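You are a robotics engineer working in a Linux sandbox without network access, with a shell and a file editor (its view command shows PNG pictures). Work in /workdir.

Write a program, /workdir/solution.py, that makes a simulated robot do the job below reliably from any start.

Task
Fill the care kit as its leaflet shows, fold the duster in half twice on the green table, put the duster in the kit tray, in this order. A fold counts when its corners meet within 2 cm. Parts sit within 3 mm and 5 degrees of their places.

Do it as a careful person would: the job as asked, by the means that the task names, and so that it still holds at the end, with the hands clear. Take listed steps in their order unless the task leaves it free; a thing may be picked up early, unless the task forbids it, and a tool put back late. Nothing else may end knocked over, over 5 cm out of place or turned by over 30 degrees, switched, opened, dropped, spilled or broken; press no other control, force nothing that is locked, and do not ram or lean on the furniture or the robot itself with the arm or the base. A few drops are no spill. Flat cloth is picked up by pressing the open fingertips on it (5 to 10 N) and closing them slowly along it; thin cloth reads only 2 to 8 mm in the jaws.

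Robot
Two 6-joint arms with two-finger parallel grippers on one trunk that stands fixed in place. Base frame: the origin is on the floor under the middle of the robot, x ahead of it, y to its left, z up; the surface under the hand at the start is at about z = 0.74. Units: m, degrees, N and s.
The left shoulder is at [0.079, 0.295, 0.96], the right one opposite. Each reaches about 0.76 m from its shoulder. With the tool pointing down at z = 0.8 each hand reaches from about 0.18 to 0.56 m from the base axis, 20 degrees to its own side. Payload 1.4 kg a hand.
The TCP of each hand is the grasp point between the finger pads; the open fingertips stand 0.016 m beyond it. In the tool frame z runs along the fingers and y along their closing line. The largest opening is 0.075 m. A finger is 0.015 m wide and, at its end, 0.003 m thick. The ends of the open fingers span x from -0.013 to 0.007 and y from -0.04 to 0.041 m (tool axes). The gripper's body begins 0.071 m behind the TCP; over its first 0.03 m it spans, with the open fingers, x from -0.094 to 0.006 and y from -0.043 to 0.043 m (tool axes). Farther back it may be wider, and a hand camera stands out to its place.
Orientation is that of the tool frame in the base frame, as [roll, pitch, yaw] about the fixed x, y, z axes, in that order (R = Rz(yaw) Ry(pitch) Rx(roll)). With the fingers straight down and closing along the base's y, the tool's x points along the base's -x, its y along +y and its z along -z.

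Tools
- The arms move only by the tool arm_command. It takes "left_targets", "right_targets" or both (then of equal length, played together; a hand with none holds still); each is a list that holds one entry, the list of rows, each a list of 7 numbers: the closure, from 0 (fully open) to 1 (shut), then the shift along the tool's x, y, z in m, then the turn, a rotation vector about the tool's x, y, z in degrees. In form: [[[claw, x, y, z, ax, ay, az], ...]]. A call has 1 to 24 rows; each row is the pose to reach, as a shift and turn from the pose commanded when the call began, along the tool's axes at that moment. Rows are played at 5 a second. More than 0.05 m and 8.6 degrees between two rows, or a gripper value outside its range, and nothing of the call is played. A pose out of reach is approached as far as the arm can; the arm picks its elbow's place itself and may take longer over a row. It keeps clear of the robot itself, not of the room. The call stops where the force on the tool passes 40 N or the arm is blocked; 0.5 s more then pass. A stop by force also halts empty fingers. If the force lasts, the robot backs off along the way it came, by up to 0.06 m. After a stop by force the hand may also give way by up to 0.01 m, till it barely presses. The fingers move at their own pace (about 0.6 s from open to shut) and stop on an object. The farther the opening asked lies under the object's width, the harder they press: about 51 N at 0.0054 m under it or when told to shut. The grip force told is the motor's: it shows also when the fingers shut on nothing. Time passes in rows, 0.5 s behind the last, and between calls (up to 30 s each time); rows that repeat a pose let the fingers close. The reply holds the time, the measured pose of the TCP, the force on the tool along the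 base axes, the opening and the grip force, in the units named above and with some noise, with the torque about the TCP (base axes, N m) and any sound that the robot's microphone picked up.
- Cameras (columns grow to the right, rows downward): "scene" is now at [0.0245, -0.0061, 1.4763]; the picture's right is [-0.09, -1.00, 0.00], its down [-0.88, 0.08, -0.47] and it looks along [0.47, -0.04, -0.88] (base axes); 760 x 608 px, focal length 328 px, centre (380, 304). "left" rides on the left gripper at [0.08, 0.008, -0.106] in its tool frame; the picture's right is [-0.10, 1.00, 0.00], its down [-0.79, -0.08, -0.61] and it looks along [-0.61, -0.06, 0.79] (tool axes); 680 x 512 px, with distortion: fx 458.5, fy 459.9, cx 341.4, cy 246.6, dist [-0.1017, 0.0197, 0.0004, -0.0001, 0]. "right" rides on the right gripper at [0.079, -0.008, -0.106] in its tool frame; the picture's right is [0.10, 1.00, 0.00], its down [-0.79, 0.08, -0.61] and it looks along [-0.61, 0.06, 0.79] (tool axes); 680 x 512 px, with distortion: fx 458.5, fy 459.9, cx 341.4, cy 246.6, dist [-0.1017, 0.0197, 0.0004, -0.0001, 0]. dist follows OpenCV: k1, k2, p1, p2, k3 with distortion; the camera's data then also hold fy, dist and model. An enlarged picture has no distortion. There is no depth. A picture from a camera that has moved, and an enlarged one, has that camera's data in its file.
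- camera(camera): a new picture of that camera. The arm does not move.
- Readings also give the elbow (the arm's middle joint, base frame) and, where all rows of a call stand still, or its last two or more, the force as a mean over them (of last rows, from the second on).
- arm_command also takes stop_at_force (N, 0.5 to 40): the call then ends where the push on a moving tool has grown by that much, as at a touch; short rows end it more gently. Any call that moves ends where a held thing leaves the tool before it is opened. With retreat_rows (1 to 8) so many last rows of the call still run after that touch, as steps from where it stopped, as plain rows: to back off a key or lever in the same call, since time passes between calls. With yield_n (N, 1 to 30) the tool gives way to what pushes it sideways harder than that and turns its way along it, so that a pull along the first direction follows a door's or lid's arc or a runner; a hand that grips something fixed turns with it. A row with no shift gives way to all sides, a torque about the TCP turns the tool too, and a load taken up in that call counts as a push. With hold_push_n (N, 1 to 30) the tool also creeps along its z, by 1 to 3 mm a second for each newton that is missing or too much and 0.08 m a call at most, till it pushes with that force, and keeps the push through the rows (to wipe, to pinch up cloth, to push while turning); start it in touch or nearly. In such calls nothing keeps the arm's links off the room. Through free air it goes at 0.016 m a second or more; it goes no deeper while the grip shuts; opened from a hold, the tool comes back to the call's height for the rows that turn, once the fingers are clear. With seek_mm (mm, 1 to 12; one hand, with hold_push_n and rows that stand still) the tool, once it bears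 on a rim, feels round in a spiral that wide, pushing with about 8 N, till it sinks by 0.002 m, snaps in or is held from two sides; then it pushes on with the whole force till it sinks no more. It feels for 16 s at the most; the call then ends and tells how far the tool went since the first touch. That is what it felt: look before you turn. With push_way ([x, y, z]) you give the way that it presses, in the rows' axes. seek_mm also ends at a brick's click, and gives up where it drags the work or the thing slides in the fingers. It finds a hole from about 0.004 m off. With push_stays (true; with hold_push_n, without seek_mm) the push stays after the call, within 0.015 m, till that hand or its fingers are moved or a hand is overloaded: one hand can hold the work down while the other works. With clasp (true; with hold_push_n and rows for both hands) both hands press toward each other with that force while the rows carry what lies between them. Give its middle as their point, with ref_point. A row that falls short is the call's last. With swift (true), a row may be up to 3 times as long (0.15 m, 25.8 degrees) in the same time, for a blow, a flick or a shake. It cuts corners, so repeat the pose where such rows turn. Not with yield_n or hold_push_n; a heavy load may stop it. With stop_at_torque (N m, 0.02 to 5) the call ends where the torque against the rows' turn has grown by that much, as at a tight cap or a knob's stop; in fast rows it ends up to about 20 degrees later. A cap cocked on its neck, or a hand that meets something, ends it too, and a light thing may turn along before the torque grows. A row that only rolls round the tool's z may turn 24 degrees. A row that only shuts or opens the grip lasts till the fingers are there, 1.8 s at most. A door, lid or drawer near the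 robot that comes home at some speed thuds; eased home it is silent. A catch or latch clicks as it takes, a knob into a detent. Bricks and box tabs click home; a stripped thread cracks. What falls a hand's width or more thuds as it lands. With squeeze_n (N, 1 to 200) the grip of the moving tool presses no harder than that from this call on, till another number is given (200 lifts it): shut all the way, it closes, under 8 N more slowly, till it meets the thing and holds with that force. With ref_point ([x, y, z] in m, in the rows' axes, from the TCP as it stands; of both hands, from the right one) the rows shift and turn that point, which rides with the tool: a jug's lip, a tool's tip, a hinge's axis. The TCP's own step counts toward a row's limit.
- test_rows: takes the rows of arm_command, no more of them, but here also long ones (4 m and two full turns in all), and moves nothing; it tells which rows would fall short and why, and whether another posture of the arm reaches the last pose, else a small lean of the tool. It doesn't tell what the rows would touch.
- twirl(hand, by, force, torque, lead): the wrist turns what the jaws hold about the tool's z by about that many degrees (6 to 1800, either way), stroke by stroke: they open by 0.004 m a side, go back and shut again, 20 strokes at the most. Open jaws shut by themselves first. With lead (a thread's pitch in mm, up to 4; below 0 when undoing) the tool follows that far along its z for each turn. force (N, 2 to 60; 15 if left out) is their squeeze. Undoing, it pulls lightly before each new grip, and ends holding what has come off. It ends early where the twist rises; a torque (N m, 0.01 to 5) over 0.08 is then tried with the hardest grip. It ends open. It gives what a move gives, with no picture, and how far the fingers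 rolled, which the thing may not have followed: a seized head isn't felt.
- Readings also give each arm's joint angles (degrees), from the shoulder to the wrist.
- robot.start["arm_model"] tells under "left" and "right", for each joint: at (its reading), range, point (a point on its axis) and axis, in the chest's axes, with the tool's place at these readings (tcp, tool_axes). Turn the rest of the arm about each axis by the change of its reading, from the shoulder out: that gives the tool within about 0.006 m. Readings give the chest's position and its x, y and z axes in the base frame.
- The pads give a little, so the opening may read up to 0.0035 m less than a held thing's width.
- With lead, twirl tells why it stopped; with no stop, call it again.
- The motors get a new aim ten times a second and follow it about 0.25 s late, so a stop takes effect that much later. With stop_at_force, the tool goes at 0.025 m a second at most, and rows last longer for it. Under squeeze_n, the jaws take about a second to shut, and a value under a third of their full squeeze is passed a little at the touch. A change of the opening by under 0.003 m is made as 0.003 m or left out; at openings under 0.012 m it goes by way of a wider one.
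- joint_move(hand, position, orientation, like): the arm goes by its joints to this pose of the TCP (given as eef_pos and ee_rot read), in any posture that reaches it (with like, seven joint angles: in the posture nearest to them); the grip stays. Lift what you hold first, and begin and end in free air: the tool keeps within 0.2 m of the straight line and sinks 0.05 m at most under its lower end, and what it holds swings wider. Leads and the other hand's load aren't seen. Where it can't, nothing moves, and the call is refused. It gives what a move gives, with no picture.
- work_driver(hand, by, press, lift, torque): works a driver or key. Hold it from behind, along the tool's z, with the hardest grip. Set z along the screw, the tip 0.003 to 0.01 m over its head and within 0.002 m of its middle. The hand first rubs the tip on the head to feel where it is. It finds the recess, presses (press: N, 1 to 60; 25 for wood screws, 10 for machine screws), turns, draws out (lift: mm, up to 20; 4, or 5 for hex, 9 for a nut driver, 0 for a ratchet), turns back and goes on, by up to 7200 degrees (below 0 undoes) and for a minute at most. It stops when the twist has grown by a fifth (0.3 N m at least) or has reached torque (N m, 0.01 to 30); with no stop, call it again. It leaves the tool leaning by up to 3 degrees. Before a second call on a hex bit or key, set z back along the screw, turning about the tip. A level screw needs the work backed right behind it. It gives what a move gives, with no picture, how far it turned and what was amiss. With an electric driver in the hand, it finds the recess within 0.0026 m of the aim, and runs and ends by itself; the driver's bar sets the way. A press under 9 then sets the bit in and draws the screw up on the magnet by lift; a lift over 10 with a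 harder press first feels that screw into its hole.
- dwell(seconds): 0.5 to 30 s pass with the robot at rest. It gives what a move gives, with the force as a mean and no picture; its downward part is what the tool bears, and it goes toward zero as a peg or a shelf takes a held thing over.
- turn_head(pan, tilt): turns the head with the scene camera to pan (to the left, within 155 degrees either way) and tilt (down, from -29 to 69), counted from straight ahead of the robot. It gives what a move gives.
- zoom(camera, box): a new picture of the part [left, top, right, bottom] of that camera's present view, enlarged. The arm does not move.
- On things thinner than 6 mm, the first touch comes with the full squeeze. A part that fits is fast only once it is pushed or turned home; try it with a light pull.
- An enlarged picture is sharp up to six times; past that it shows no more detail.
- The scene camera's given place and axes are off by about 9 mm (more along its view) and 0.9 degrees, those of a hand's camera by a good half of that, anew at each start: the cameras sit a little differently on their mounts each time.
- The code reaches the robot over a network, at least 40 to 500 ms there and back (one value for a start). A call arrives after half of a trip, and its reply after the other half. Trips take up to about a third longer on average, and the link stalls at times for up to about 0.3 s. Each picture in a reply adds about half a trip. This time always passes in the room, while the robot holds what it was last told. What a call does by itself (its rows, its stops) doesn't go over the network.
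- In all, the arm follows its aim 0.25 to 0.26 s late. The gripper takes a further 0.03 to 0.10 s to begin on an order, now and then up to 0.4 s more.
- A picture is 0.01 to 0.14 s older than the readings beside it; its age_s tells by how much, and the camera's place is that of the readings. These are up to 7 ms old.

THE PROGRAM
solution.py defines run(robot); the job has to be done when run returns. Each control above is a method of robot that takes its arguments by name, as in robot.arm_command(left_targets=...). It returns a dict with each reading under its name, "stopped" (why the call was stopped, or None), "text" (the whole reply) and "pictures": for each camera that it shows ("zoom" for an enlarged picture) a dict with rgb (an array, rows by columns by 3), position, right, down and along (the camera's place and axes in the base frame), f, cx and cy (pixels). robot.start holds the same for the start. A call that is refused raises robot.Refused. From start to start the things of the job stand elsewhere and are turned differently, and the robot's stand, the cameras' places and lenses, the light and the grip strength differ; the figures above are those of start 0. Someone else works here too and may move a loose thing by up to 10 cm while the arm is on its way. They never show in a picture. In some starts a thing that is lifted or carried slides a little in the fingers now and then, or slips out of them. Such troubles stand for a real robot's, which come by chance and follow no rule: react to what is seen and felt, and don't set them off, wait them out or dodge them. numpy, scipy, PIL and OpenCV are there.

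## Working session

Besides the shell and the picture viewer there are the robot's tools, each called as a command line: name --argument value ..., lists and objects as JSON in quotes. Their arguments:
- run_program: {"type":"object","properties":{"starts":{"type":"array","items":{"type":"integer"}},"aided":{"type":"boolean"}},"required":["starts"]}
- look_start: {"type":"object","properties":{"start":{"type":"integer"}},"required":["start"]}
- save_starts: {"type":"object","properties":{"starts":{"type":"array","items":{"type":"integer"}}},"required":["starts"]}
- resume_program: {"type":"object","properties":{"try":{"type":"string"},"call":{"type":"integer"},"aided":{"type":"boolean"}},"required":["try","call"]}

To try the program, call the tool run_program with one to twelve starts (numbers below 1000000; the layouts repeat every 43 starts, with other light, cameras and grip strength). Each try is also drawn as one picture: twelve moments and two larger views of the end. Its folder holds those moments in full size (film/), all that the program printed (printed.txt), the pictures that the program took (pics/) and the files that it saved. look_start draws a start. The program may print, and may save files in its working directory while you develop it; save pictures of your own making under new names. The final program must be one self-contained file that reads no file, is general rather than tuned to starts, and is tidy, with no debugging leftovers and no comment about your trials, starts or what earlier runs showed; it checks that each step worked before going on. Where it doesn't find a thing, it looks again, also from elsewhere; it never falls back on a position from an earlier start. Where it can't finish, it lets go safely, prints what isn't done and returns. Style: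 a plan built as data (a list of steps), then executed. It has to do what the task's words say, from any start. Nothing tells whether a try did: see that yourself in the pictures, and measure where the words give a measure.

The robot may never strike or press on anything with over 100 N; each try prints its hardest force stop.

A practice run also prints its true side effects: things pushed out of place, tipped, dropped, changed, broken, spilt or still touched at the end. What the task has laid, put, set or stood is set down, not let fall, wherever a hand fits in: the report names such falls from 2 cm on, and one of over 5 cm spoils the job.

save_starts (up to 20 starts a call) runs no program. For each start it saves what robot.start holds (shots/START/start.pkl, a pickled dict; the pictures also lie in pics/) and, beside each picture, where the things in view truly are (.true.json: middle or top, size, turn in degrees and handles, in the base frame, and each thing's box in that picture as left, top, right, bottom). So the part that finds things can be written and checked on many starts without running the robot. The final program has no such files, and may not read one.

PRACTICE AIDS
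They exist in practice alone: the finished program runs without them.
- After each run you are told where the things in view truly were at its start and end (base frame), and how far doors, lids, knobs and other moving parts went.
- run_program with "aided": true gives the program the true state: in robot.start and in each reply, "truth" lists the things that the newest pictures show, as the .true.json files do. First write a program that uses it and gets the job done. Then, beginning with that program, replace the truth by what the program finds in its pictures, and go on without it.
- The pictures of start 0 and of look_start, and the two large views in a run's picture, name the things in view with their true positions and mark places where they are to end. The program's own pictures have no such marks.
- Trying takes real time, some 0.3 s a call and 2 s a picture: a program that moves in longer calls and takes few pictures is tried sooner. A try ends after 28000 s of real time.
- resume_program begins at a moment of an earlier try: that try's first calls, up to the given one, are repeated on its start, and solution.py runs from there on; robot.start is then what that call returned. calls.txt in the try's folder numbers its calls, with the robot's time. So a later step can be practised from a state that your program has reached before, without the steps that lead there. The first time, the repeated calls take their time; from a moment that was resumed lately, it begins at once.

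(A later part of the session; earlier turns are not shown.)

```bash
cd /workdir && cat dev/yg.py dev/ye.py dev/yl.py dev/ym.py dev/y1.py; cat mk.sh v.sh
```

```text
def cloth(c,tag,at=None,w=.25):
    T=shot(c,c.rim[0].mean(0) if at is None else at,w); t=[t for t in T if t['name']=='duster'][0]; C=to_map(c,t['own_corners']); c.top=round((t['top_z']-.74)*1e3)
    open('tags.txt','a').write(f"{tag.replace(' ','_')} {c.robot.pics}\n")
    if tag[0]!='_': print(tag,(C*1e3-[0,0,740]).round().astype(int).tolist(),'top',c.top)
    return C
def ints(v): return str((np.asarray(v)*1e3).round().astype(int).tolist()).replace(' ','')
def state(c,tag,at,w=.15):
    D=cloth(c,'_'+tag,at,w); print(' ',tag,'top',c.top,'S',spread(D),ints((D-D.mean(0))[:,:2 if np.ptp(D[:,2])<.004 else 3])); return D
def spin(c,way=1,offset=15,r=.10,force=3,stretch=.002,rows=22,gy=.015):
    M,u,K=rect(c); u=u*np.sign(-u[1]*way); h=bearing(u); G=np.array([np.clip(.43,c.x0+.18,c.x0+.225),max(0.,c.table[1]+gy),TABLE_Z])
    def at(k): return {a:M+(G-M)*[min(1,1.5*k),np.clip(2*k-1,0,1),0]-way*a.side*dirv(h*(1-k)-offset*way)*(r+stretch*k) for a in c.arms}
    def path(k):
        P={}
        for a,p in at(k).items():
            head=.45*a.heading_to(p)-.55*90*a.side
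            P[a]=next((q for q in (placing(TIP,p,attitude(head-(head-a.heading_to(p))*max(0,l-34)/14,l)) for l in range(22,45)) if a.reaches(q,.015)),placing(TIP,p,attitude(a.heading_to(p),44)))
        return P
    P=path(0); c.grip(c.arms,0)
    for a,p in P.items(): c.travel(a,p.shifted(UP*.03),height=.84)
    c.move({a:[p.shifted(UP*.006)] for a,p in P.items()},step=.01); pw=down(c,c.arms)
    c.grip(list(P),0,7,hold_push_n=force,push_way=pw); dz={a:(a.pose.outward(TIP)-P[a].outward(TIP))[2] for a in P}
    W=[path(k) for k in np.linspace(0,1,rows+1)[1:]]; W+=W[-1:]*2
    c.play({a:[(a.aim(w[a].shifted(UP*dz[a])),0) for w in W] for a in P},limp=True,hold_push_n=force,push_way=pw)
    c.move({a:[a.pose.shifted(UP*.04)] for a in P},step=.01); clear(c,list(P))
    C=cloth(c,'_turned',G); print('spun',c.stopped,'GAPS',ints((C[3]-C[0])[:2]),ints((C[2]-C[1])[:2]),'angle',round(bearing(way*(C[1]+C[2]-C[0]-C[3])))); return C
def pinch(c,poses,ws,force):
    for a,p in poses.items(): c.grip([a],ws[a]); c.travel(a,p.shifted(-p.axes[:,2]*.04),height=.84)
    low={a:p.shifted(UP*.007) for a,p in poses.items()}
    c.move({a:[p] for a,p in low.items()},step=.01); c.settle(low); rows={}
    for a,w in ws.items():
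        n=min(14,int(w/.0032)); rows[a]=[(a.reading,x) for x in [w]*(22-n)+list(np.linspace(w,0,n+1)[1:])+[0]*2]
    c.play(rows,limp=True,hold_push_n=force,push_way=down(c,list(poses)))
    print(' shut',[ints(a.pose.outward(TIP)-p.outward(TIP)) for a,p in poses.items()],[a.width for a in poses],c.stopped and c.stopped[:60]); return {a:a.pose.outward(TIP) for a in poses}
def sloppy(c,C,wc=.037,wo=.075,force=9,ic=.022,io=.018,lean=29,drag=.04,tilt=30,z=.008,pull=.002):
    R,Lf=c.right,c.left; c.info=[]; c.survey_duster()
    n=unit(flat(C[0]+C[3]-C[1]-C[2])); u=np.cross(UP,n); M=at_height(C.mean(0)+u*.08,TABLE_Z); t0,t1=ends(c.rim,M,u,.035); t0+=io; t1-=ic; M=M+u*(t0+t1)/2; half=(t1-t0)/2
    got=pinch(c,level(c,M,u,half,lean),{Lf:wc,R:wo},force); D=cloth(c,'_pinched',M,.2); print(' gath',ints(abs((D-C)@n)))
    half=norm(got[R]-got[Lf])/2+pull; M=at_height((got[R]+got[Lf])/2,TABLE_Z)
    end=np.array([max(.36,c.x0+.07),M[1],TABLE_Z+z]); top=end+XX*(.165+drag)+UP*(.175-z)
    follow(c,[{a:a.pose.shifted(UP*.03) for a in c.arms},facing(c,(M+UP*.175)*.7+top*.3,u,half,lean,0),facing(c,top,Y,half,lean,12)],step=.02)
    follow(c,[facing(c,m,Y,half,lean,t) for m,t in (((top+end+XX*.02)/2-UP*drag*.2,tilt*.6),(end+XX*.02+UP*.006,tilt),(end,tilt))],step=.012)
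    let_go(c,c.arms,-XX); clear(c,c.arms); return state(c,'sloppy',end+XX*.06)
def square(c):
    c.survey_duster(); K=duster_corners(c.rim); return at_height(K.mean(0),TABLE_Z),K
def twist(c,a,M,G,by,force=3):
    c.grip([a],WIDEST); n=int(max(abs(by)/5,norm(G-M)/.006,4))
    W=[leaning(a,TIP,M+(G-M)*k,by*(k-.5),most=44) for k in np.linspace(0,1,n+1)]
    W=[leaning(a,TIP,M+(G-M)*k,by*(k-.5)+a.heading_to(M)-a.heading_to(M+(G-M)*k),most=44) for k in np.linspace(0,1,n+1)]
    c.travel(a,W[0].shifted(UP*.04),height=.84); c.move({a:[W[0].shifted(UP*.009)]},step=.008); pw=down(c,[a])
    c.grip([a],WIDEST,7,hold_push_n=force,push_way=pw); dz=(a.pose.outward(TIP)-M)[2]
    c.play({a:[(a.aim(w.shifted(UP*dz)),WIDEST) for w in W[1:]+W[-1:]*2]},limp=True,hold_push_n=force,push_way=pw)
    c.move({a:[a.pose.shifted(UP*.045)]},step=.01); c.park(a)
def near_edge(c):
    M,K=square(c); d=c.rim[0]-M; pts=c.rim[0][(d[:,0]<-.03)&(abs(d[:,1]+.01)<.05)]; k=np.polyfit(pts[:,1],pts[:,0],1); u=unit(np.array([k[0],1,0])); n=np.cross(u,UP)
    E=np.array([np.polyval(k,M[1]),M[1],TABLE_Z]); t0,t1=ends(c.rim,E+n*.02,u,.012); return E+u*t0,u,n,t1-t0,M
def rehang(c,C,reach=.026,w=.05,tilt=50,ib=.024,sep=.105,rise=.06,leans=(34,34),gap=.001,pinned=True,drag=.03,H=.172,pull=.001,again=True):
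    R,Lf=c.right,c.left; O,u,n,L,M=near_edge(c); print('  edge',ints(O[:2]),round(bearing(u))-90,mm(L)); c.info=[]; half=sep/2; E=O+u*(ib+half)
    Q=pair(c,E+n*reach+UP*gap,u,half,leans,tilt,lower=w); G=pair(c,E+n*(reach+.002)+UP*.006,u,half,leans,c.info[-1][1])
    def enter(a,Q,G):
        O=Q.shifted(-n*(reach+.014)); c.grip([a],w,limp=True); c.travel(a,O.shifted(UP*.04),height=.84)
        c.move({a:[O.shifted(UP*.003)]},step=.02,limp=True); c.settle({a:O},tries=2); peek(c,a,'at'+a.name[0],(130,60,550,376))
        c.move({a:[Q,Q]},step=.006,limp=True); print(' in',ints(a.pose.at-Q.at),c.stopped and c.stopped[:50]); peek(c,a,'in'+a.name[0],(130,60,550,376))
        shut_on(c,[a],{a:Q},{a:G},w); peek(c,a,'on'+a.name[0],(130,60,550,376))
    if pinned: pin(c,Lf,O+n*.04+u*.135,32,far=True)
    enter(R,Q[R],G[R])
    if pinned: lift(c,Lf,UP*.04+Y*.05)
    sag=.135-np.sqrt(.135**2-rise**2); c.move({R:[G[R].shifted(UP*rise/2+(u+n*.5)*sag/4),G[R].shifted(UP*rise+(u+n*.5)*sag)]},step=.01,limp=True); state(c,'ramp',M)
    enter(Lf,Q[Lf].shifted(u*sag*.25),G[Lf].shifted(u*sag*.25+UP*.006)); state(c,'held',M); print('  ',[a.width for a in c.arms],c.info)
    M=E+n*reach; half+=pull; P=lambda m,t:pair(c,m,Y,half,leans,t); k=XX
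    def hang(M,end,tag,first):
        c.info=[]; top=at_height(end+k*(.145+drag),TABLE_Z+H)
        follow(c,[P(at_height(M+n*.015,first),40),P(at_height(M+n*.05,.84),25),P(at_height(M+n*.09,.74+H),8),P(top,8)],step=.015); c.call('dwell',seconds=.5)
        state(c,'hang'+tag,top-UP*.08,.2)
        follow(c,[P((top+end+k*.02)/2-UP*drag*.2,27),P(end+k*.02+UP*.006,40),P(end,45)],step=.012); state(c,'laid'+tag,end+k*.06)
    end=np.array([max(.37,c.x0+.08),M[1],TABLE_Z+.008]); hang(M,end,'1',.74+rise)
    if again: hang(end,end,'2',.775)
    Q={a:a.pose for a in c.arms}; w=.036; O={a:p.shifted(p.axes[:,1]*np.sign(p.axes[2,1])*w*.42) for a,p in Q.items()}
    c.play({a:[(a.aim(Q[a].toward(O[a],s)),w*s) for s in(.25,.5,.75,1,1)] for a in Q},limp=True); state(c,'open',end+k*.06)
    c.move({a:[a.drawn_in(p.shifted(-XX*d+UP*e)) for d,e in((.02,.002),(.04,.006),(.05,.04))] for a,p in O.items()},step=.008,limp=True)
    clear(c,c.arms); return state(c,'END',end+k*.06)
def fold2(c,C,S={},**o):
    C=sloppy(c,C,**S); M,K=square(c); G=np.array([max(.44,c.x0+.14),M[1],TABLE_Z]); twist(c,c.left,M,G,92); C=state(c,'twisted',G)
    a=bearing(near_edge(c)[1])-90; print('  off by',round(a))
    if abs(a)>7: M,K=square(c); twist(c,c.left,M,G,-a*1.1); C=state(c,'twisted',G)
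    rehang(c,C,**o)
RW=.04
def low_point(A,w=RW): return np.array([-.004,-np.sign(A[2,1])*(w/2+.0035),.016])
def rod(a,at,u,theta,tau=0):
    A=edge_axes(about_z(a.side*tau)@(-u*a.side),theta,-XX); return placing(low_point(A),at,A)
def rods(c,m,u,half,theta,quiet=False,least=None):
    P={}; info=[]
    for a in c.arms:
        best=None
        for _,t,tau in sorted((abs(t-theta)+.7*abs(tau),t,tau) for t in range(least or min(theta,40),theta+11,5) for tau in range(-20,61,5)):
            p=rod(a,m+u*half*a.side,u,t,tau); r=clearance(c,a,p,RW)
            if best is None or r>best[0]: best=r,t,tau,p
            if r>0: break
        P[a]=best[3]; info+=[best[1],best[2]]+([round(best[0]*1e3)] if best[0]<0 else [])
    if not quiet: c.info.append(tuple(info))
    c.fits=len(info)==4; return P
def arch(c,P,w0,w1,force):
    arms=list(P); c.grip(arms,w0)
    for a,p in P.items(): c.travel(a,p.shifted(-p.axes[:,2]*.04),height=.84)
    low={a:p.shifted(UP*.008) for a,p in P.items()}
    c.move({a:[p] for a,p in low.items()},step=.01); c.settle(low)
    ws=[w0]*7+np.repeat(np.linspace(w0,w1,9)[1:],2).tolist()+[w1]
    c.play({a:[(a.reading,x) for x in ws] for a in arms},limp=True,hold_push_n=force,push_way=down(c,arms))
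    print(' arch',[mm(a.pose.outward(TIP)-p.outward(TIP)) for a,p in P.items()],c.stopped and c.stopped[:60])
def insert(c,arms,Q,u,by,tag):
    O={a:Q[a].shifted(u*a.side*by) for a in arms}
    c.move({a:[O[a].shifted(UP*.035),O[a].shifted(UP*.003)] for a in arms},step=.02,limp=True); c.settle(O,tries=2)
    for a in arms: peek(c,a,tag+'m'+a.name[0],(130,60,550,376))
    c.move({a:[Q[a],Q[a]] for a in arms},step=.006,limp=True); print(' in',[mm(a.pose.at-Q[a].at) for a in arms],c.stopped and c.stopped[:50])
    for a in arms: peek(c,a,tag+'i'+a.name[0],(130,60,550,376))
def drape(c,M,u,half,end,v,theta,tag,drag=.03,over=0.,H=.178,low=50):
    c.info=[]; k=np.cross(v,UP); floor_z=.745 if over else .74; top=at_height(end+k*(.16+drag),floor_z+H); P=lambda m,u,t,**o:rods(c,m,u,half,t,**o); n=np.cross(u,UP)*(tag=='t')
    W=[P(at_height(M,.76),u,min(theta,55)),P(at_height(M+n*.015,.785),u,theta),P(at_height(M+n*.06,.85),u,theta),P(at_height(M+n*.1,.74+H+over),u,theta)]+[P(top+UP*over,v,theta,least=55)]*(over>0)+[P(top,v,theta,least=55)]
    follow(c,W[:2],step=.008); follow(c,W[2:],step=.015); c.call('dwell',seconds=.5)
    D=cloth(c,'_hang'+tag,top-UP*.08,.2); print('  hang z',mm(D[:,2]-top[2]),'x',mm((D-top)@k),'y',mm((D-top)@v)); peek(c,c.left,'hangl'+tag,(130,60,550,376))
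    Q=P(end,v,low); follow(c,[P((top+end+k*.02)/2-UP*drag*.2,v,theta,least=55),P(end+k*.03+UP*.02,v,(theta+low)//10*5),Q],step=.012); print('  plan',c.info); state(c,'laid'+tag,end+k*.06); peek(c,c.left,'laidl'+tag,(130,60,550,376))
    c.move({a:[a.drawn_in(p.shifted(-unit(flat(p.axes[:,2]))*d+UP*e)) for d,e in((.02,.004),(.042,.014),(.05,.05))] for a,p in Q.items()},step=.006,limp=True); return Q
def fold2(c,C,both=True,shift=.008,depth=.025,theta=75,stroke=.028,force=9,z=.008,**L):
    R,Lf=c.right,c.left; c.info=[]; c.survey_duster()
    n=unit(flat(C[1]+C[2]-C[0]-C[3])); u=np.cross(UP,n); M=at_height(C.mean(0)-u*.08,TABLE_Z)+n*shift; t0,t1=ends(c.rim,M,u,.035); M=M+u*(t0+t1)/2; half=(t1-t0)/2
    P=level(c,M,u,half-.018,26); Q=rods(c,M+UP*.0015,u,half-depth,45); print(' plan',c.info)
    arch(c,P if both else {Lf:P[Lf]},.075,.075-stroke,force); D=cloth(c,'_arched',M,.2); print(' gath B0 B1 T2 T3',mm(abs((D-C)@n)),'sideways',mm((D-C)@u))
    if not both:
        c.grip([R],RW); c.travel(R,Q[R].shifted(UP*.04-u*.04),height=.84); insert(c,[R],Q,u,depth+.014,'a')
    arms=c.arms if both else [Lf]
    c.move({a:[a.pose.shifted(UP*.012),a.pose.shifted(UP*.05+u*a.side*.03)] for a in arms},step=.008,limp=True); c.grip(arms,RW)
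    insert(c,arms,Q,u,depth+.014,'a'); D=cloth(c,'_in',M,.2); print(' gath',mm(abs((D-C)@n)),'sideways',mm((D-C)@u))
    end=np.array([max(.36,c.x0+.07),M[1],TABLE_Z+z]); half-=depth
    Q=drape(c,M,u,half,end,Y,theta,'a',**L); clear(c,c.arms); state(c,'END',end+XX*.06)
    c.survey_duster(); t0,t1=ends(c.rim,end+XX*.01,Y,.012); e=ends(c.rim,end+XX*.06,XX,.04)[0]+.06; print('  edges',mm([t0,t1,e]))
    M=end+Y*(t0+t1)/2; M[2]=.746; half=(t1-t0)/2-depth; c.info=[]; Q=rods(c,M,Y,half,45)
    for a in c.arms: c.travel(a,Q[a].shifted(UP*.045+Y*a.side*.04),height=.84)
    insert(c,c.arms,Q,Y,depth+.014,'t'); state(c,'again',end+XX*.06)
    centre=np.array([c.table[0]-.146,c.table[1]-.266,.745]); drag=.01
    for dy in np.arange(.01,.12,.01):
        z=.010 if dy<.025 else .028; end=centre+[-.07,dy,z]; top=at_height(end+XX*(.16+drag),.745+.178)
        if all((rods(c,m,Y,half,t,True,l),c.fits)[1] for m,t,l in((top,theta,55),(top+UP*.02,theta,55),(end,50,None))): break
    print(' tray dy',mm(dy)); drape(c,M,Y,half,end,Y,theta,'t',drag,.02); clear(c,c.arms); D=state(c,'TRAY',centre,.17); print('  at',mm(D[1]-centre))
def both(c,m,u,half,leans,tilt,spare=.012):
    best=None
    for t in sorted(np.arange(-45,46,3.),key=lambda t:abs(t-tilt)):
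        P={a:hand(a,m+u*half*a.side,u,l,t) for a,l in zip(c.arms,leans)}; r=min(room(a,p) for a,p in P.items())
        if best is None or r>best[0]: best=r,t,P
        if r>spare: break
    c.info.append((round(best[1]),round(best[0]*1e3))); return best[2]
def lean_of(p): return np.degrees(np.arccos(-p.axes[2,2]))
def upright(c,a,at,u,lean):
    opts=[placing(TIP,at,attitude(bearing(-u*a.side)+t*a.side,l)) for _,l,t in sorted((l-lean+1.3*abs(t),l,t) for l in range(lean,36,3) for t in range(-20,36,5))]
    return next((p for p in opts if room(a,p)>.012),None) or max(opts,key=lambda p:room(a,p))
def nip(c,poses,w,force,hover=.004):
    arms=list(poses); c.grip(arms,w,limp=True)
    for a,p in poses.items():
        if norm(a.pose.at-p.at)>.08: c.travel(a,p.shifted(-p.axes[:,2]*.04),height=.84)
    low={a:p.shifted(UP*hover) for a,p in poses.items()}
    c.move({a:[p.shifted(UP*.012),p] for a,p in low.items()},step=.01,limp=True); c.settle(low,.0007)
    off=lambda:[ints(a.pose.outward(TIP)-p.outward(TIP)) for a,p in poses.items()]; o0=off()
    c.grip(arms,w,7,hold_push_n=force,push_way=down(c,arms),limp=True); o1=off()
    if c.left in arms: peek(c,c.left,'on')
    ws=[w]*2+list(np.linspace(w,0,int(w/.0032)+1)[1:])+[0]*2
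    c.play({a:[(a.reading,x) for x in ws] for a in arms},limp=True,hold_push_n=force,push_way=down(c,arms))
    print(' nip',o0,o1,off(),[(mm(a.width),round(a.squeeze)) for a in arms],c.stopped and c.stopped[:40]); return {a:a.pose.outward(TIP) for a in arms}
def pfold(c,C,who='L',delta=.008,s=.004,leans=(22,26),force=6,w=.037,ic=.022,back=0.,drag=.04,tilt=30,z=.008,pull=.001):
    R,Lf=c.right,c.left; c.info=[]; c.survey_duster()
    n=unit(flat(C[1]+C[2]-C[0]-C[3])); u=np.cross(UP,n); M=at_height((C[0]+C[1])/2-u*.08,TABLE_Z); t0,t1=ends(c.rim,M,u,.02)
    MT=M+n*((C[2]+C[3]-C[0]-C[1])@n/2); rel=lambda D:ints(np.c_[(D-C)@n,(D-C)@u]); print(' edge seen-true',mm(t1-.08))
    if who=='L' and delta:
        nip(c,{Lf:upright(c,Lf,MT+u*(t1-.024),u,16)},.037,6); P=Lf.pose
        c.move({Lf:[P.shifted(UP*.005),P.shifted(UP*.005-u*delta),P.shifted(UP*.003-u*delta)]},step=.004,limp=True)
        c.grip([Lf],.04,6,limp=True); lift(c,Lf,UP*.04); c.park(Lf); D=cloth(c,'_shifted',M,.2); print('  shifted',rel(D)); c.survey_duster(); t0,t1=ends(c.rim,M,u,.02)
    PR=upright(c,R,MT+u*(t0+ic),u,leans[1]); PL=upright(c,Lf,M+u*(t1-s),u,leans[0]); leans=lean_of(PL),lean_of(PR)
    if who=='R':
        nip(c,{R:PR},.037,6); P=R.pose; c.move({R:[P.shifted(UP*.004),P.shifted(UP*.004-u*delta)]},step=.004,limp=True)
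        D=cloth(c,'_shifted',M,.2); print('  shifted',rel(D)); c.survey_duster(); d=c.rim[0]-M; t1=(d@u)[abs(d@n)<.02].max()
        nip(c,{Lf:upright(c,Lf,M+u*(t1-s),u,round(leans[0]))},w,force)
        if back: c.move({R:[R.pose.shifted(u*back)]},step=.004,limp=True)
    else: nip(c,{Lf:PL,R:PR},w,force)
    got={a:a.pose.outward(TIP) for a in c.arms}; peek(c,Lf,'jaws'); D=cloth(c,'_pinched',M,.2); print('  pinched',rel(D),'leans',np.round(leans))
    half=norm(flat(got[R]-got[Lf]))/2+pull; M=at_height((got[R]+got[Lf])/2,TABLE_Z); F=lambda m,t,u=Y:both(c,m,u,half,leans,t)
    end=np.array([max(.36,c.x0+.07),M[1],TABLE_Z+z]); first=[{a:a.pose.shifted(UP*.03) for a in c.arms}]
    for tag,dr in (('1',drag),('2',.015)):
        top=end+XX*(.165+dr)+UP*(.18-z); follow(c,first+[F((M+UP*.18)*.7+top*.3,0,u),F(top,12)],step=.02); c.call('dwell',seconds=.5)
        D=cloth(c,'_hang'+tag,top-UP*.08,.2); print('  hang',ints(D-Lf.pose.outward(TIP))); peek(c,Lf,'up'+tag)
        follow(c,[F(m,t) for m,t in (((top+end+XX*.02)/2-UP*dr*.2,tilt*.6),(end+XX*.02+UP*.006,tilt),(end,tilt))],step=.012); state(c,'laid'+tag,end+XX*.07)
        first=[F(end+UP*.03+XX*.005,15)]; M=at_height(end+XX*.08,TABLE_Z); u=Y
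    let_go(c,c.arms,-XX); clear(c,c.arms); return state(c,'END',end+XX*.07)
def abut(c,a,edge,inward,n,w,force,a0=-.004,st=.0005):
    at=edge+inward*(a0+w/2); opts=[placing(TIP,at,attitude(bearing(n),l)) for l in range(0,40,4)]; p=next((q for q in opts if room(a,q)>.015),opts[-1])
    got=gather2(c,{a:p},w,force,{a:st},inward,last=min(force,6)); return lean_of(p)
def efold(c,C,how='a',w=.042,force=6,a0=-.004,ic=.022,drag=.04,tilt=30,z=.010,pull=.001,shift=0.):
    R,Lf=c.right,c.left; c.info=[]; c.survey_duster()
    n=unit(flat(C[1]+C[2]-C[0]-C[3])); u=np.cross(UP,n); M=at_height(C.mean(0)-u*.08+n*shift,TABLE_Z); t0,t1=ends(c.rim,M,u,.02); rel=lambda D:ints(np.c_[(D-C)@n,(D-C)@u])
    l=abut(c,Lf,M+u*t1,-u,n,w,force,a0); peek(c,Lf,'jaws'); D=cloth(c,'_left',M,.2); print('  left',rel(D),'lean',round(l))
    v=c.from_head(M,.2); rim=duster_rim(v); d=rim[0]-M; t0n=(d@u)[abs(d@n)<.05].min(); print('  tube',mm(t0),mm(t0n)); t0=t0n if abs(t0n-t0)<.025 else t0
    A={Lf:attitude(bearing(n),0)}; base={Lf:l,R:0}
    if how=='a':
        P=upright(c,R,M+u*(t0+ic),u,30); nip(c,{R:P},.037,6); A[R]=P.axes
    elif how=='b':
        base[R]=abut(c,R,M+u*t0,u,n,.041,6,-.005,0.); A[R]=attitude(bearing(n),0)
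    else:
        ws,reach,th=.05,.022,np.radians(48); A[R]=edge_axes(u,48,-n); E=M+u*t0; c.grip([R],ws)
        P=placing(CLAMP,at_height(E+u*(reach+ws/2*np.cos(th)),TABLE_Z+.001+(ws/2+.0035)*np.sin(th)),A[R]); out=P.shifted(-u*(reach+.012))
        c.travel(R,out.shifted(UP*.035),height=.84); c.move({R:[out.shifted(UP*.003)]},step=.02); c.settle({R:out},tries=2); c.move({R:[P,P]},step=.006)
        shut_on(c,[R],{R:P},{R:placing(CLAMP,at_height(E+u*(reach+.002),TABLE_Z+.006),A[R])},ws); print('  scooped',mm(R.width),c.stopped)
    peek(c,R,'jawsr'); D=cloth(c,'_pinched',M,.2); print('  both',rel(D))
    got={a:a.pose.outward(TIP) for a in c.arms}; half=norm(flat(got[R]-got[Lf]))/2+pull; M=at_height((got[R]+got[Lf])/2,TABLE_Z); back=about_z(-bearing(n)); print('  half',mm(half),'skew',mm((got[Lf]-got[R])@n))
    def F(m,tilt):
        P={}
        for a in c.arms:
            opts=[placing(TIP,m+Y*half*a.side,turned(-Y*np.radians(t))@back@A[a]) for t in sorted(np.arange(-10,46,3.),key=lambda t:abs(t-tilt))]
            P[a]=next((q for q in opts if room(a,q)>.012),None) or max(opts,key=lambda q:room(a,q))
        return P
    end=np.array([max(.36,c.x0+.07),M[1],TABLE_Z+z]); first=[{a:a.pose.shifted(UP*.03) for a in c.arms}]
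    for tag,dr,tilt in (('1',drag,tilt),('2',.015,5)):
        top=end+XX*(.165+dr)+UP*(.185-z); follow(c,first+[F((M+UP*.185)*.7+top*.3,0),F(top,8)],step=.02); c.call('dwell',seconds=.5)
        D=cloth(c,'_hang'+tag,top-UP*.08,.2); print('  hang',ints(D-Lf.pose.outward(TIP))); peek(c,Lf,'up'+tag,(100,40,580,400))
        follow(c,[F(m,t) for m,t in (((top+end+XX*.02)/2-UP*dr*.2,tilt*.6),(end+XX*.02+UP*.006,tilt),(end,tilt))],step=.012); state(c,'laid'+tag,end+XX*.07)
        first=[F(end+UP*.03+XX*.005,15)]; M=at_height(end+XX*.08,TABLE_Z)
    c.grip(c.arms,.03,5,limp=True); c.move({a:[a.drawn_in(a.pose.shifted(-a.pose.axes[:,2]*.04+Y*a.side*.01))] for a in c.arms},step=.008,limp=True); clear(c,c.arms); return state(c,'END',end+XX*.07)
def experiment(robot):
    c,s=ready(robot); fold1(c); C=spin(c,1)
    P={0:dict(how='a'),8:dict(how='a',w=.046,force=9),10:dict(how='b',force=9),14:dict(how='b',w=.046),28:dict(how='c',force=12),29:dict(how='c',w=.046,force=9)}[s]; print('VAR',P)
    efold(c,C,**P)
#!/bin/sh
cd /workdir; cat src/*.py dev/devx.py "$@" > solution.py; python3 -m py_compile solution.py
#!/bin/sh
# v.sh run from-pattern drop-pattern
for d in /workdir/runs/$1_start*; do echo "== ${d##*start}"; sed -n "/$2/,\$p" $d/log.txt | grep -v "^real\|^DUMP${3:+\\|$3}" | cut -c1-200; grep -h "out of reach\|stopped in" $d/replies.txt | grep -v "left the tool" | cut -c1-130 | head -3; done; date
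```

```bash
cd /workdir; cat dev/yk.py dev/yi.py
```

```text
def gather2(c,poses,w,force,step,inward,pause=.010,last=6,stride=.0034):
    arms=list(poses); c.grip(arms,w); tip=lambda a,x:np.arcsin(step.get(a,0)/max(x,.02)); ax=np.cross(inward,UP)
    poses={a:p.turned_about(p.outward(TIP),turned(ax*tip(a,w))).shifted(UP*step.get(a,0)/2) for a,p in poses.items()}
    for a,p in poses.items():
        if norm(a.pose.at-p.at)>.08: c.travel(a,p.shifted(-p.axes[:,2]*.04),height=.84)
    low={a:p.shifted(UP*.007) for a,p in poses.items()}
    c.move({a:[p.shifted(UP*.015),p] for a,p in low.items()},step=.012); c.settle(low)
    ws=[w]*8+list(np.linspace(w,pause,int((w-pause)/stride)+1)[1:]); n=c.robot.n
    c.play({a:[(a.reading,x) for x in ws] for a in arms},limp=True,hold_push_n=force,push_way=down(c,arms)); s1=c.stopped; w1=[a.width for a in arms]
    c.play({a:[(a.reading,x) for x in [pause]*2+[0]*3] for a in arms},limp=True,hold_push_n=last,push_way=down(c,arms))
    print(' shut',[ints(a.pose.outward(TIP)-p.outward(TIP)) for a,p in poses.items()],mm(w1),[(mm(a.width),round(a.squeeze)) for a in arms],'calls',c.robot.n-n,s1 and s1[:50]); return {a:a.pose.outward(TIP) for a in arms}
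def end_pinch(c,C,a0=-.004,w=.041,force=12,ia=.014,ic=.020,lean=30,st=.0005,sr=0.,tag='',**o):
    R,Lf=c.right,c.left; Cl,O,n,u=near_end(c); d=a0+w/2; c.info=[]
    ats={R:Cl+n*(d-.002)+u*ic,Lf:O+n*(d-.003)-u*ia}; M=(ats[R]+ats[Lf])/2; half=norm(ats[R]-ats[Lf])/2; v=unit(ats[Lf]-ats[R]); print(' before',ints((C[3]-C[0])[:2]),'near finger - B0',mm((ats[Lf]-C[0])@n-w/2),'slant',round(bearing(v)-bearing(u)))
    got=gather2(c,level(c,M,v,half,lean),w,force,{Lf:st,R:sr},n,**o); half=norm(got[R]-got[Lf])/2; over,lost=overhang(c,n,u); note(c,'jaws'+tag)
    return at_height((got[R]+got[Lf])/2,TABLE_Z),u,half,over
def trial(c,C,P,tag,tilt=-25,wo=.04,lean=30):
    M,u,half,over=end_pinch(c,C,tag=tag,**P); n=np.cross(u,UP); F=lambda x,z,t:facing(c,M+n*x+UP*z,u,half+.001,lean,t)
    follow(c,[F(.003,.03,0),F(.055,.10,0)],step=.015); c.call('dwell',seconds=.5); peek(c,c.left,'up'+tag,(100,40,580,400))
    D=cloth(c,'_up'+tag,M+n*.1,.2); d=D[[0,3]]-c.left.pose.outward(TIP); ok=norm(d).max()<.03; print('  lifted','OK' if ok else 'LOST',ints(d),'far',ints((D-C)[[1,2]]@n),[(mm(a.width),round(a.squeeze)) for a in c.arms])
    Q=F(.008,.010,tilt); follow(c,[F(.025,.04,tilt*.6),F(.004,.014,tilt),Q],step=.012); t=c.info[-1][0]; sh=-(n*np.cos(np.radians(t))+UP*np.sin(np.radians(t)))*wo/2
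    c.play({a:[(a.aim(p.shifted(sh*k)),wo*k) for k in (.15,.3,.5,.75,1,1,1)] for a,p in Q.items()},limp=True)
    c.move({a:[a.drawn_in(a.pose.shifted(UP*.04-XX*.005))] for a in c.arms},step=.008,limp=True); clear(c,c.arms)
    D=cloth(c,'_back'+tag,M+n*.14,.22); print('  back',ints((D-C)@n),'far pair',ints((D[2]-D[1])[:2]),'z',ints(D[[0,3],2]-.74)); return D
def slay(c,C,P={},tilt=-25,zl=.014,wo=.04,pull=.001,lean=30,back=.029,raise_=.008,path=((-.01,.286,0),(.06,.275,10),(.13,.245,20),(.185,.195,28),(.2,.125,28))):
    M,u,half,over=end_pinch(c,C,**P); half+=pull; over-=.006; L=.288; c.info=[]; xf=max(.30,c.x0+.04); y=M[1]; up=unit(Y*2*half+UP*raise_)
    F=lambda x,z,t,y=y,u=up:facing(c,np.array([x,y,TABLE_Z+z]),u,half,lean,t)
    follow(c,[facing(c,M+UP*.03,u,half,lean,0),F(M[0]+.02,.15,0),F(M[0]+.06,.25,0),F(max(xf,.36),L+.025,0),F(xf-.03,L+.025,0)],step=.02); c.call('dwell',seconds=1)
    D=cloth(c,'_hang',np.array([xf,y,.85]),.25); print('  hang',ints(D-c.left.pose.outward(TIP)))
    follow(c,[F(xf+x,z,t) for x,z,t in path],step=.014); print('  plan',c.info[-5:])
    D=cloth(c,'_half',np.array([xf+.08,y,.74]),.2); B,T,K,ang=free_end(c,np.array([xf+.08,y,.74]))
    print('  half free',ints((D[[1,2]]-[xf,y+half+over,.74])[:,:2]),'seen-true',ints((B-D[1])[:2]),ints((T-D[2])[:2]),'closed',ints((K-B)[:2]),'ang',round(ang,1))
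    E=(B+T)/2 if norm(B-T)>.005 else B+XX*.002
    n=dirv(np.clip(ang,-8,8)); v=np.cross(UP,n); T=E+n*back-v*(half+over)
    Q=F(T[0],zl,tilt,T[1],v); t=c.info[-1][0]
    follow(c,[F(T[0]+.1,.085,tilt*.5+8,(y+T[1])/2,unit(up+v)),F(T[0]+.02,zl+.018,tilt,T[1],v),Q],step=.012); c.settle(Q,.002,1)
    mid=E+[.07,-.08,0]; D=state(c,'placed',mid); print('   tilt',t,'corner-tip',ints(D[[0,3]]-c.left.pose.outward(TIP)),'free moved',ints((D[[1,2]].mean(0)-E)[:2])); peek(c,c.left,'h1')
    cl=n*np.cos(np.radians(t))+UP*np.sin(np.radians(t)); sh=-cl*wo/2
    c.play({a:[(a.aim(p.shifted(sh*k)),wo*k) for k in (.15,.3,.5,.75,1,1,1)] for a,p in Q.items()},limp=True); peek(c,c.left,'h2')
    c.move({a:[a.drawn_in(a.pose.shifted(UP*.04-XX*.005))] for a in c.arms},step=.008,limp=True); clear(c,c.arms); return state(c,'END',mid)
def free_end(c,at):
    P=duster_rim(c.from_head(at,.2))[0]; note(c,'fe'); P=P[P[:,0]<P[:,0].min()+.11]
    B=P[(P@dirv(148)).argmax()]; Q=P[norm(P-B)<.03]; T=Q[(Q@dirv(107)).argmax()]; K=P[(P@dirv(225)).argmax()]
    side=P[(P[:,1]>B[1]-.04)&(P[:,0]>T[0]+.01)&(P[:,0]<T[0]+.085)]; slope=np.polyfit(side[:,0],side[:,1],1)[0]
    return B,T,K,np.degrees(np.arctan(slope))
def overhang(c,n,u):
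    a=c.left; v=c.from_hand(a,(170,90,510,345)); note(c,'jaws'); v=v.placed(*a.camera(v,a.bias)); tip=a.pose.outward(TIP)
    px=np.argwhere(cv2.erode((yellowness(v)>.5).astype(np.uint8),np.ones((3,3))))[:,::-1]; d=v.on_plane(px,tip[2]+.002)-tip; along,out=d@n,d@u
    jaw=(along>-.006)&(along<.012); lost=((along<-.009)&(out>-.012)).sum()
    return (np.percentile(out[jaw],99.5) if jaw.sum()>20 else 0.),int(lost)
def end_pinch(c,C,a0=-.004,w=.041,force=12,ia=.015,ic=.022,lean=30,out=.004,st=.0005,sr=0.):
    R,Lf=c.right,c.left; Cl,O,n,u=near_end(c); d=a0+w/2; c.info=[]
    ats={R:Cl+n*(d-.002)+u*ic,Lf:O+n*(d-.003)-u*ia}; M=(ats[R]+ats[Lf])/2; half=norm(ats[R]-ats[Lf])/2; v=unit(ats[Lf]-ats[R])
    got=gather(c,level(c,M,v,half,lean),w,force,out,u,{Lf:st,R:sr},n); half=norm(got[R]-got[Lf])/2; over,lost=overhang(c,n,u)
    D=cloth(c,'_pinched',M+n*.1,.22); print(' gath',ints((D-C)@n),'half',mm(half),'over',mm(over),'true',ints((D[[0,3]]-got[Lf])@u),'lost',lost,'skew',mm((got[Lf]-got[R])@n)); assert .001<min(a.width for a in c.arms)<.012
    return at_height((got[R]+got[Lf])/2,TABLE_Z),u,half,over
def slay(c,C,P={},drag=.035,tilt=-25,zl=.010,wo=.04,more=.015,pull=.001,lean=30,back=.029,raise_=0.,high=.02):
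    M,u,half,over=end_pinch(c,C,**P); half+=pull; L=.288; c.info=[]; xf=max(.30,c.x0+.04); y=M[1]; up=unit(Y*2*half+UP*raise_)
    F=lambda x,z,t,y=y,u=up:facing(c,np.array([x,y,TABLE_Z+z]),u,half,lean,t)
    follow(c,[facing(c,M+UP*.03,u,half,lean,0),F(M[0]+.02,.15,0),F(M[0]+.06,.25,0),F(max(xf,.36),L+high+.005,0),F(xf-drag,L+high+.005,0)],step=.02); c.call('dwell',seconds=1)
    D=cloth(c,'_hang',np.array([xf,y,.85]),.25); print('  hang',ints(D-c.left.pose.outward(TIP)))
    run=.16+more
    follow(c,[F(xf-drag*.6,L+.002,0),F(xf+.03,L-.03,5),F(xf+run*.6,L-run*.6,12),F(xf+run+.012,L-run+.005,20)],step=.012)
    D=cloth(c,'_half',np.array([xf+.08,y,.74]),.2); B,T,K,ang=free_end(c,np.array([xf+.08,y,.74]))
    print('  half free',ints((D[[1,2]]-[xf,y+half+over,.74])[:,:2]),'seen-true',ints((B-D[1])[:2]),ints((T-D[2])[:2]),'closed',ints((K-B)[:2]),'ang',round(ang,1))
    E=(B+T)/2 if norm(B-T)>.005 else B+XX*.006
    n=dirv(np.clip(ang,-8,8)); v=np.cross(UP,n); T=E+n*back-v*(half+over)
    Q=F(T[0],zl,tilt,T[1],v); t=c.info[-1][0]
    follow(c,[F((xf+run+T[0])/2+.01,(L-run)*.6,tilt*.5+8,(y+T[1])/2,unit(up+v)),F(T[0]+.02,zl+.018,tilt,T[1],v),Q],step=.012); c.settle(Q,.002,1)
    mid=E+[.07,-.08,0]; D=state(c,'placed',mid); print('   tilt',t,'corner-tip',ints(D[[0,3]]-c.left.pose.outward(TIP)),'free moved',ints((D[[1,2]].mean(0)-E)[:2])); peek(c,c.left,'h1')
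    cl=n*np.cos(np.radians(t))+UP*np.sin(np.radians(t)); sh=-cl*wo/2
    c.play({a:[(a.aim(p.shifted(sh*k)),wo*k) for k in (.15,.3,.5,.75,1,1,1)] for a,p in Q.items()},limp=True); peek(c,c.left,'h2')
    c.move({a:[a.drawn_in(a.pose.shifted(UP*.04-XX*.005))] for a in c.arms},step=.008,limp=True); clear(c,c.arms); return state(c,'END',mid)
```

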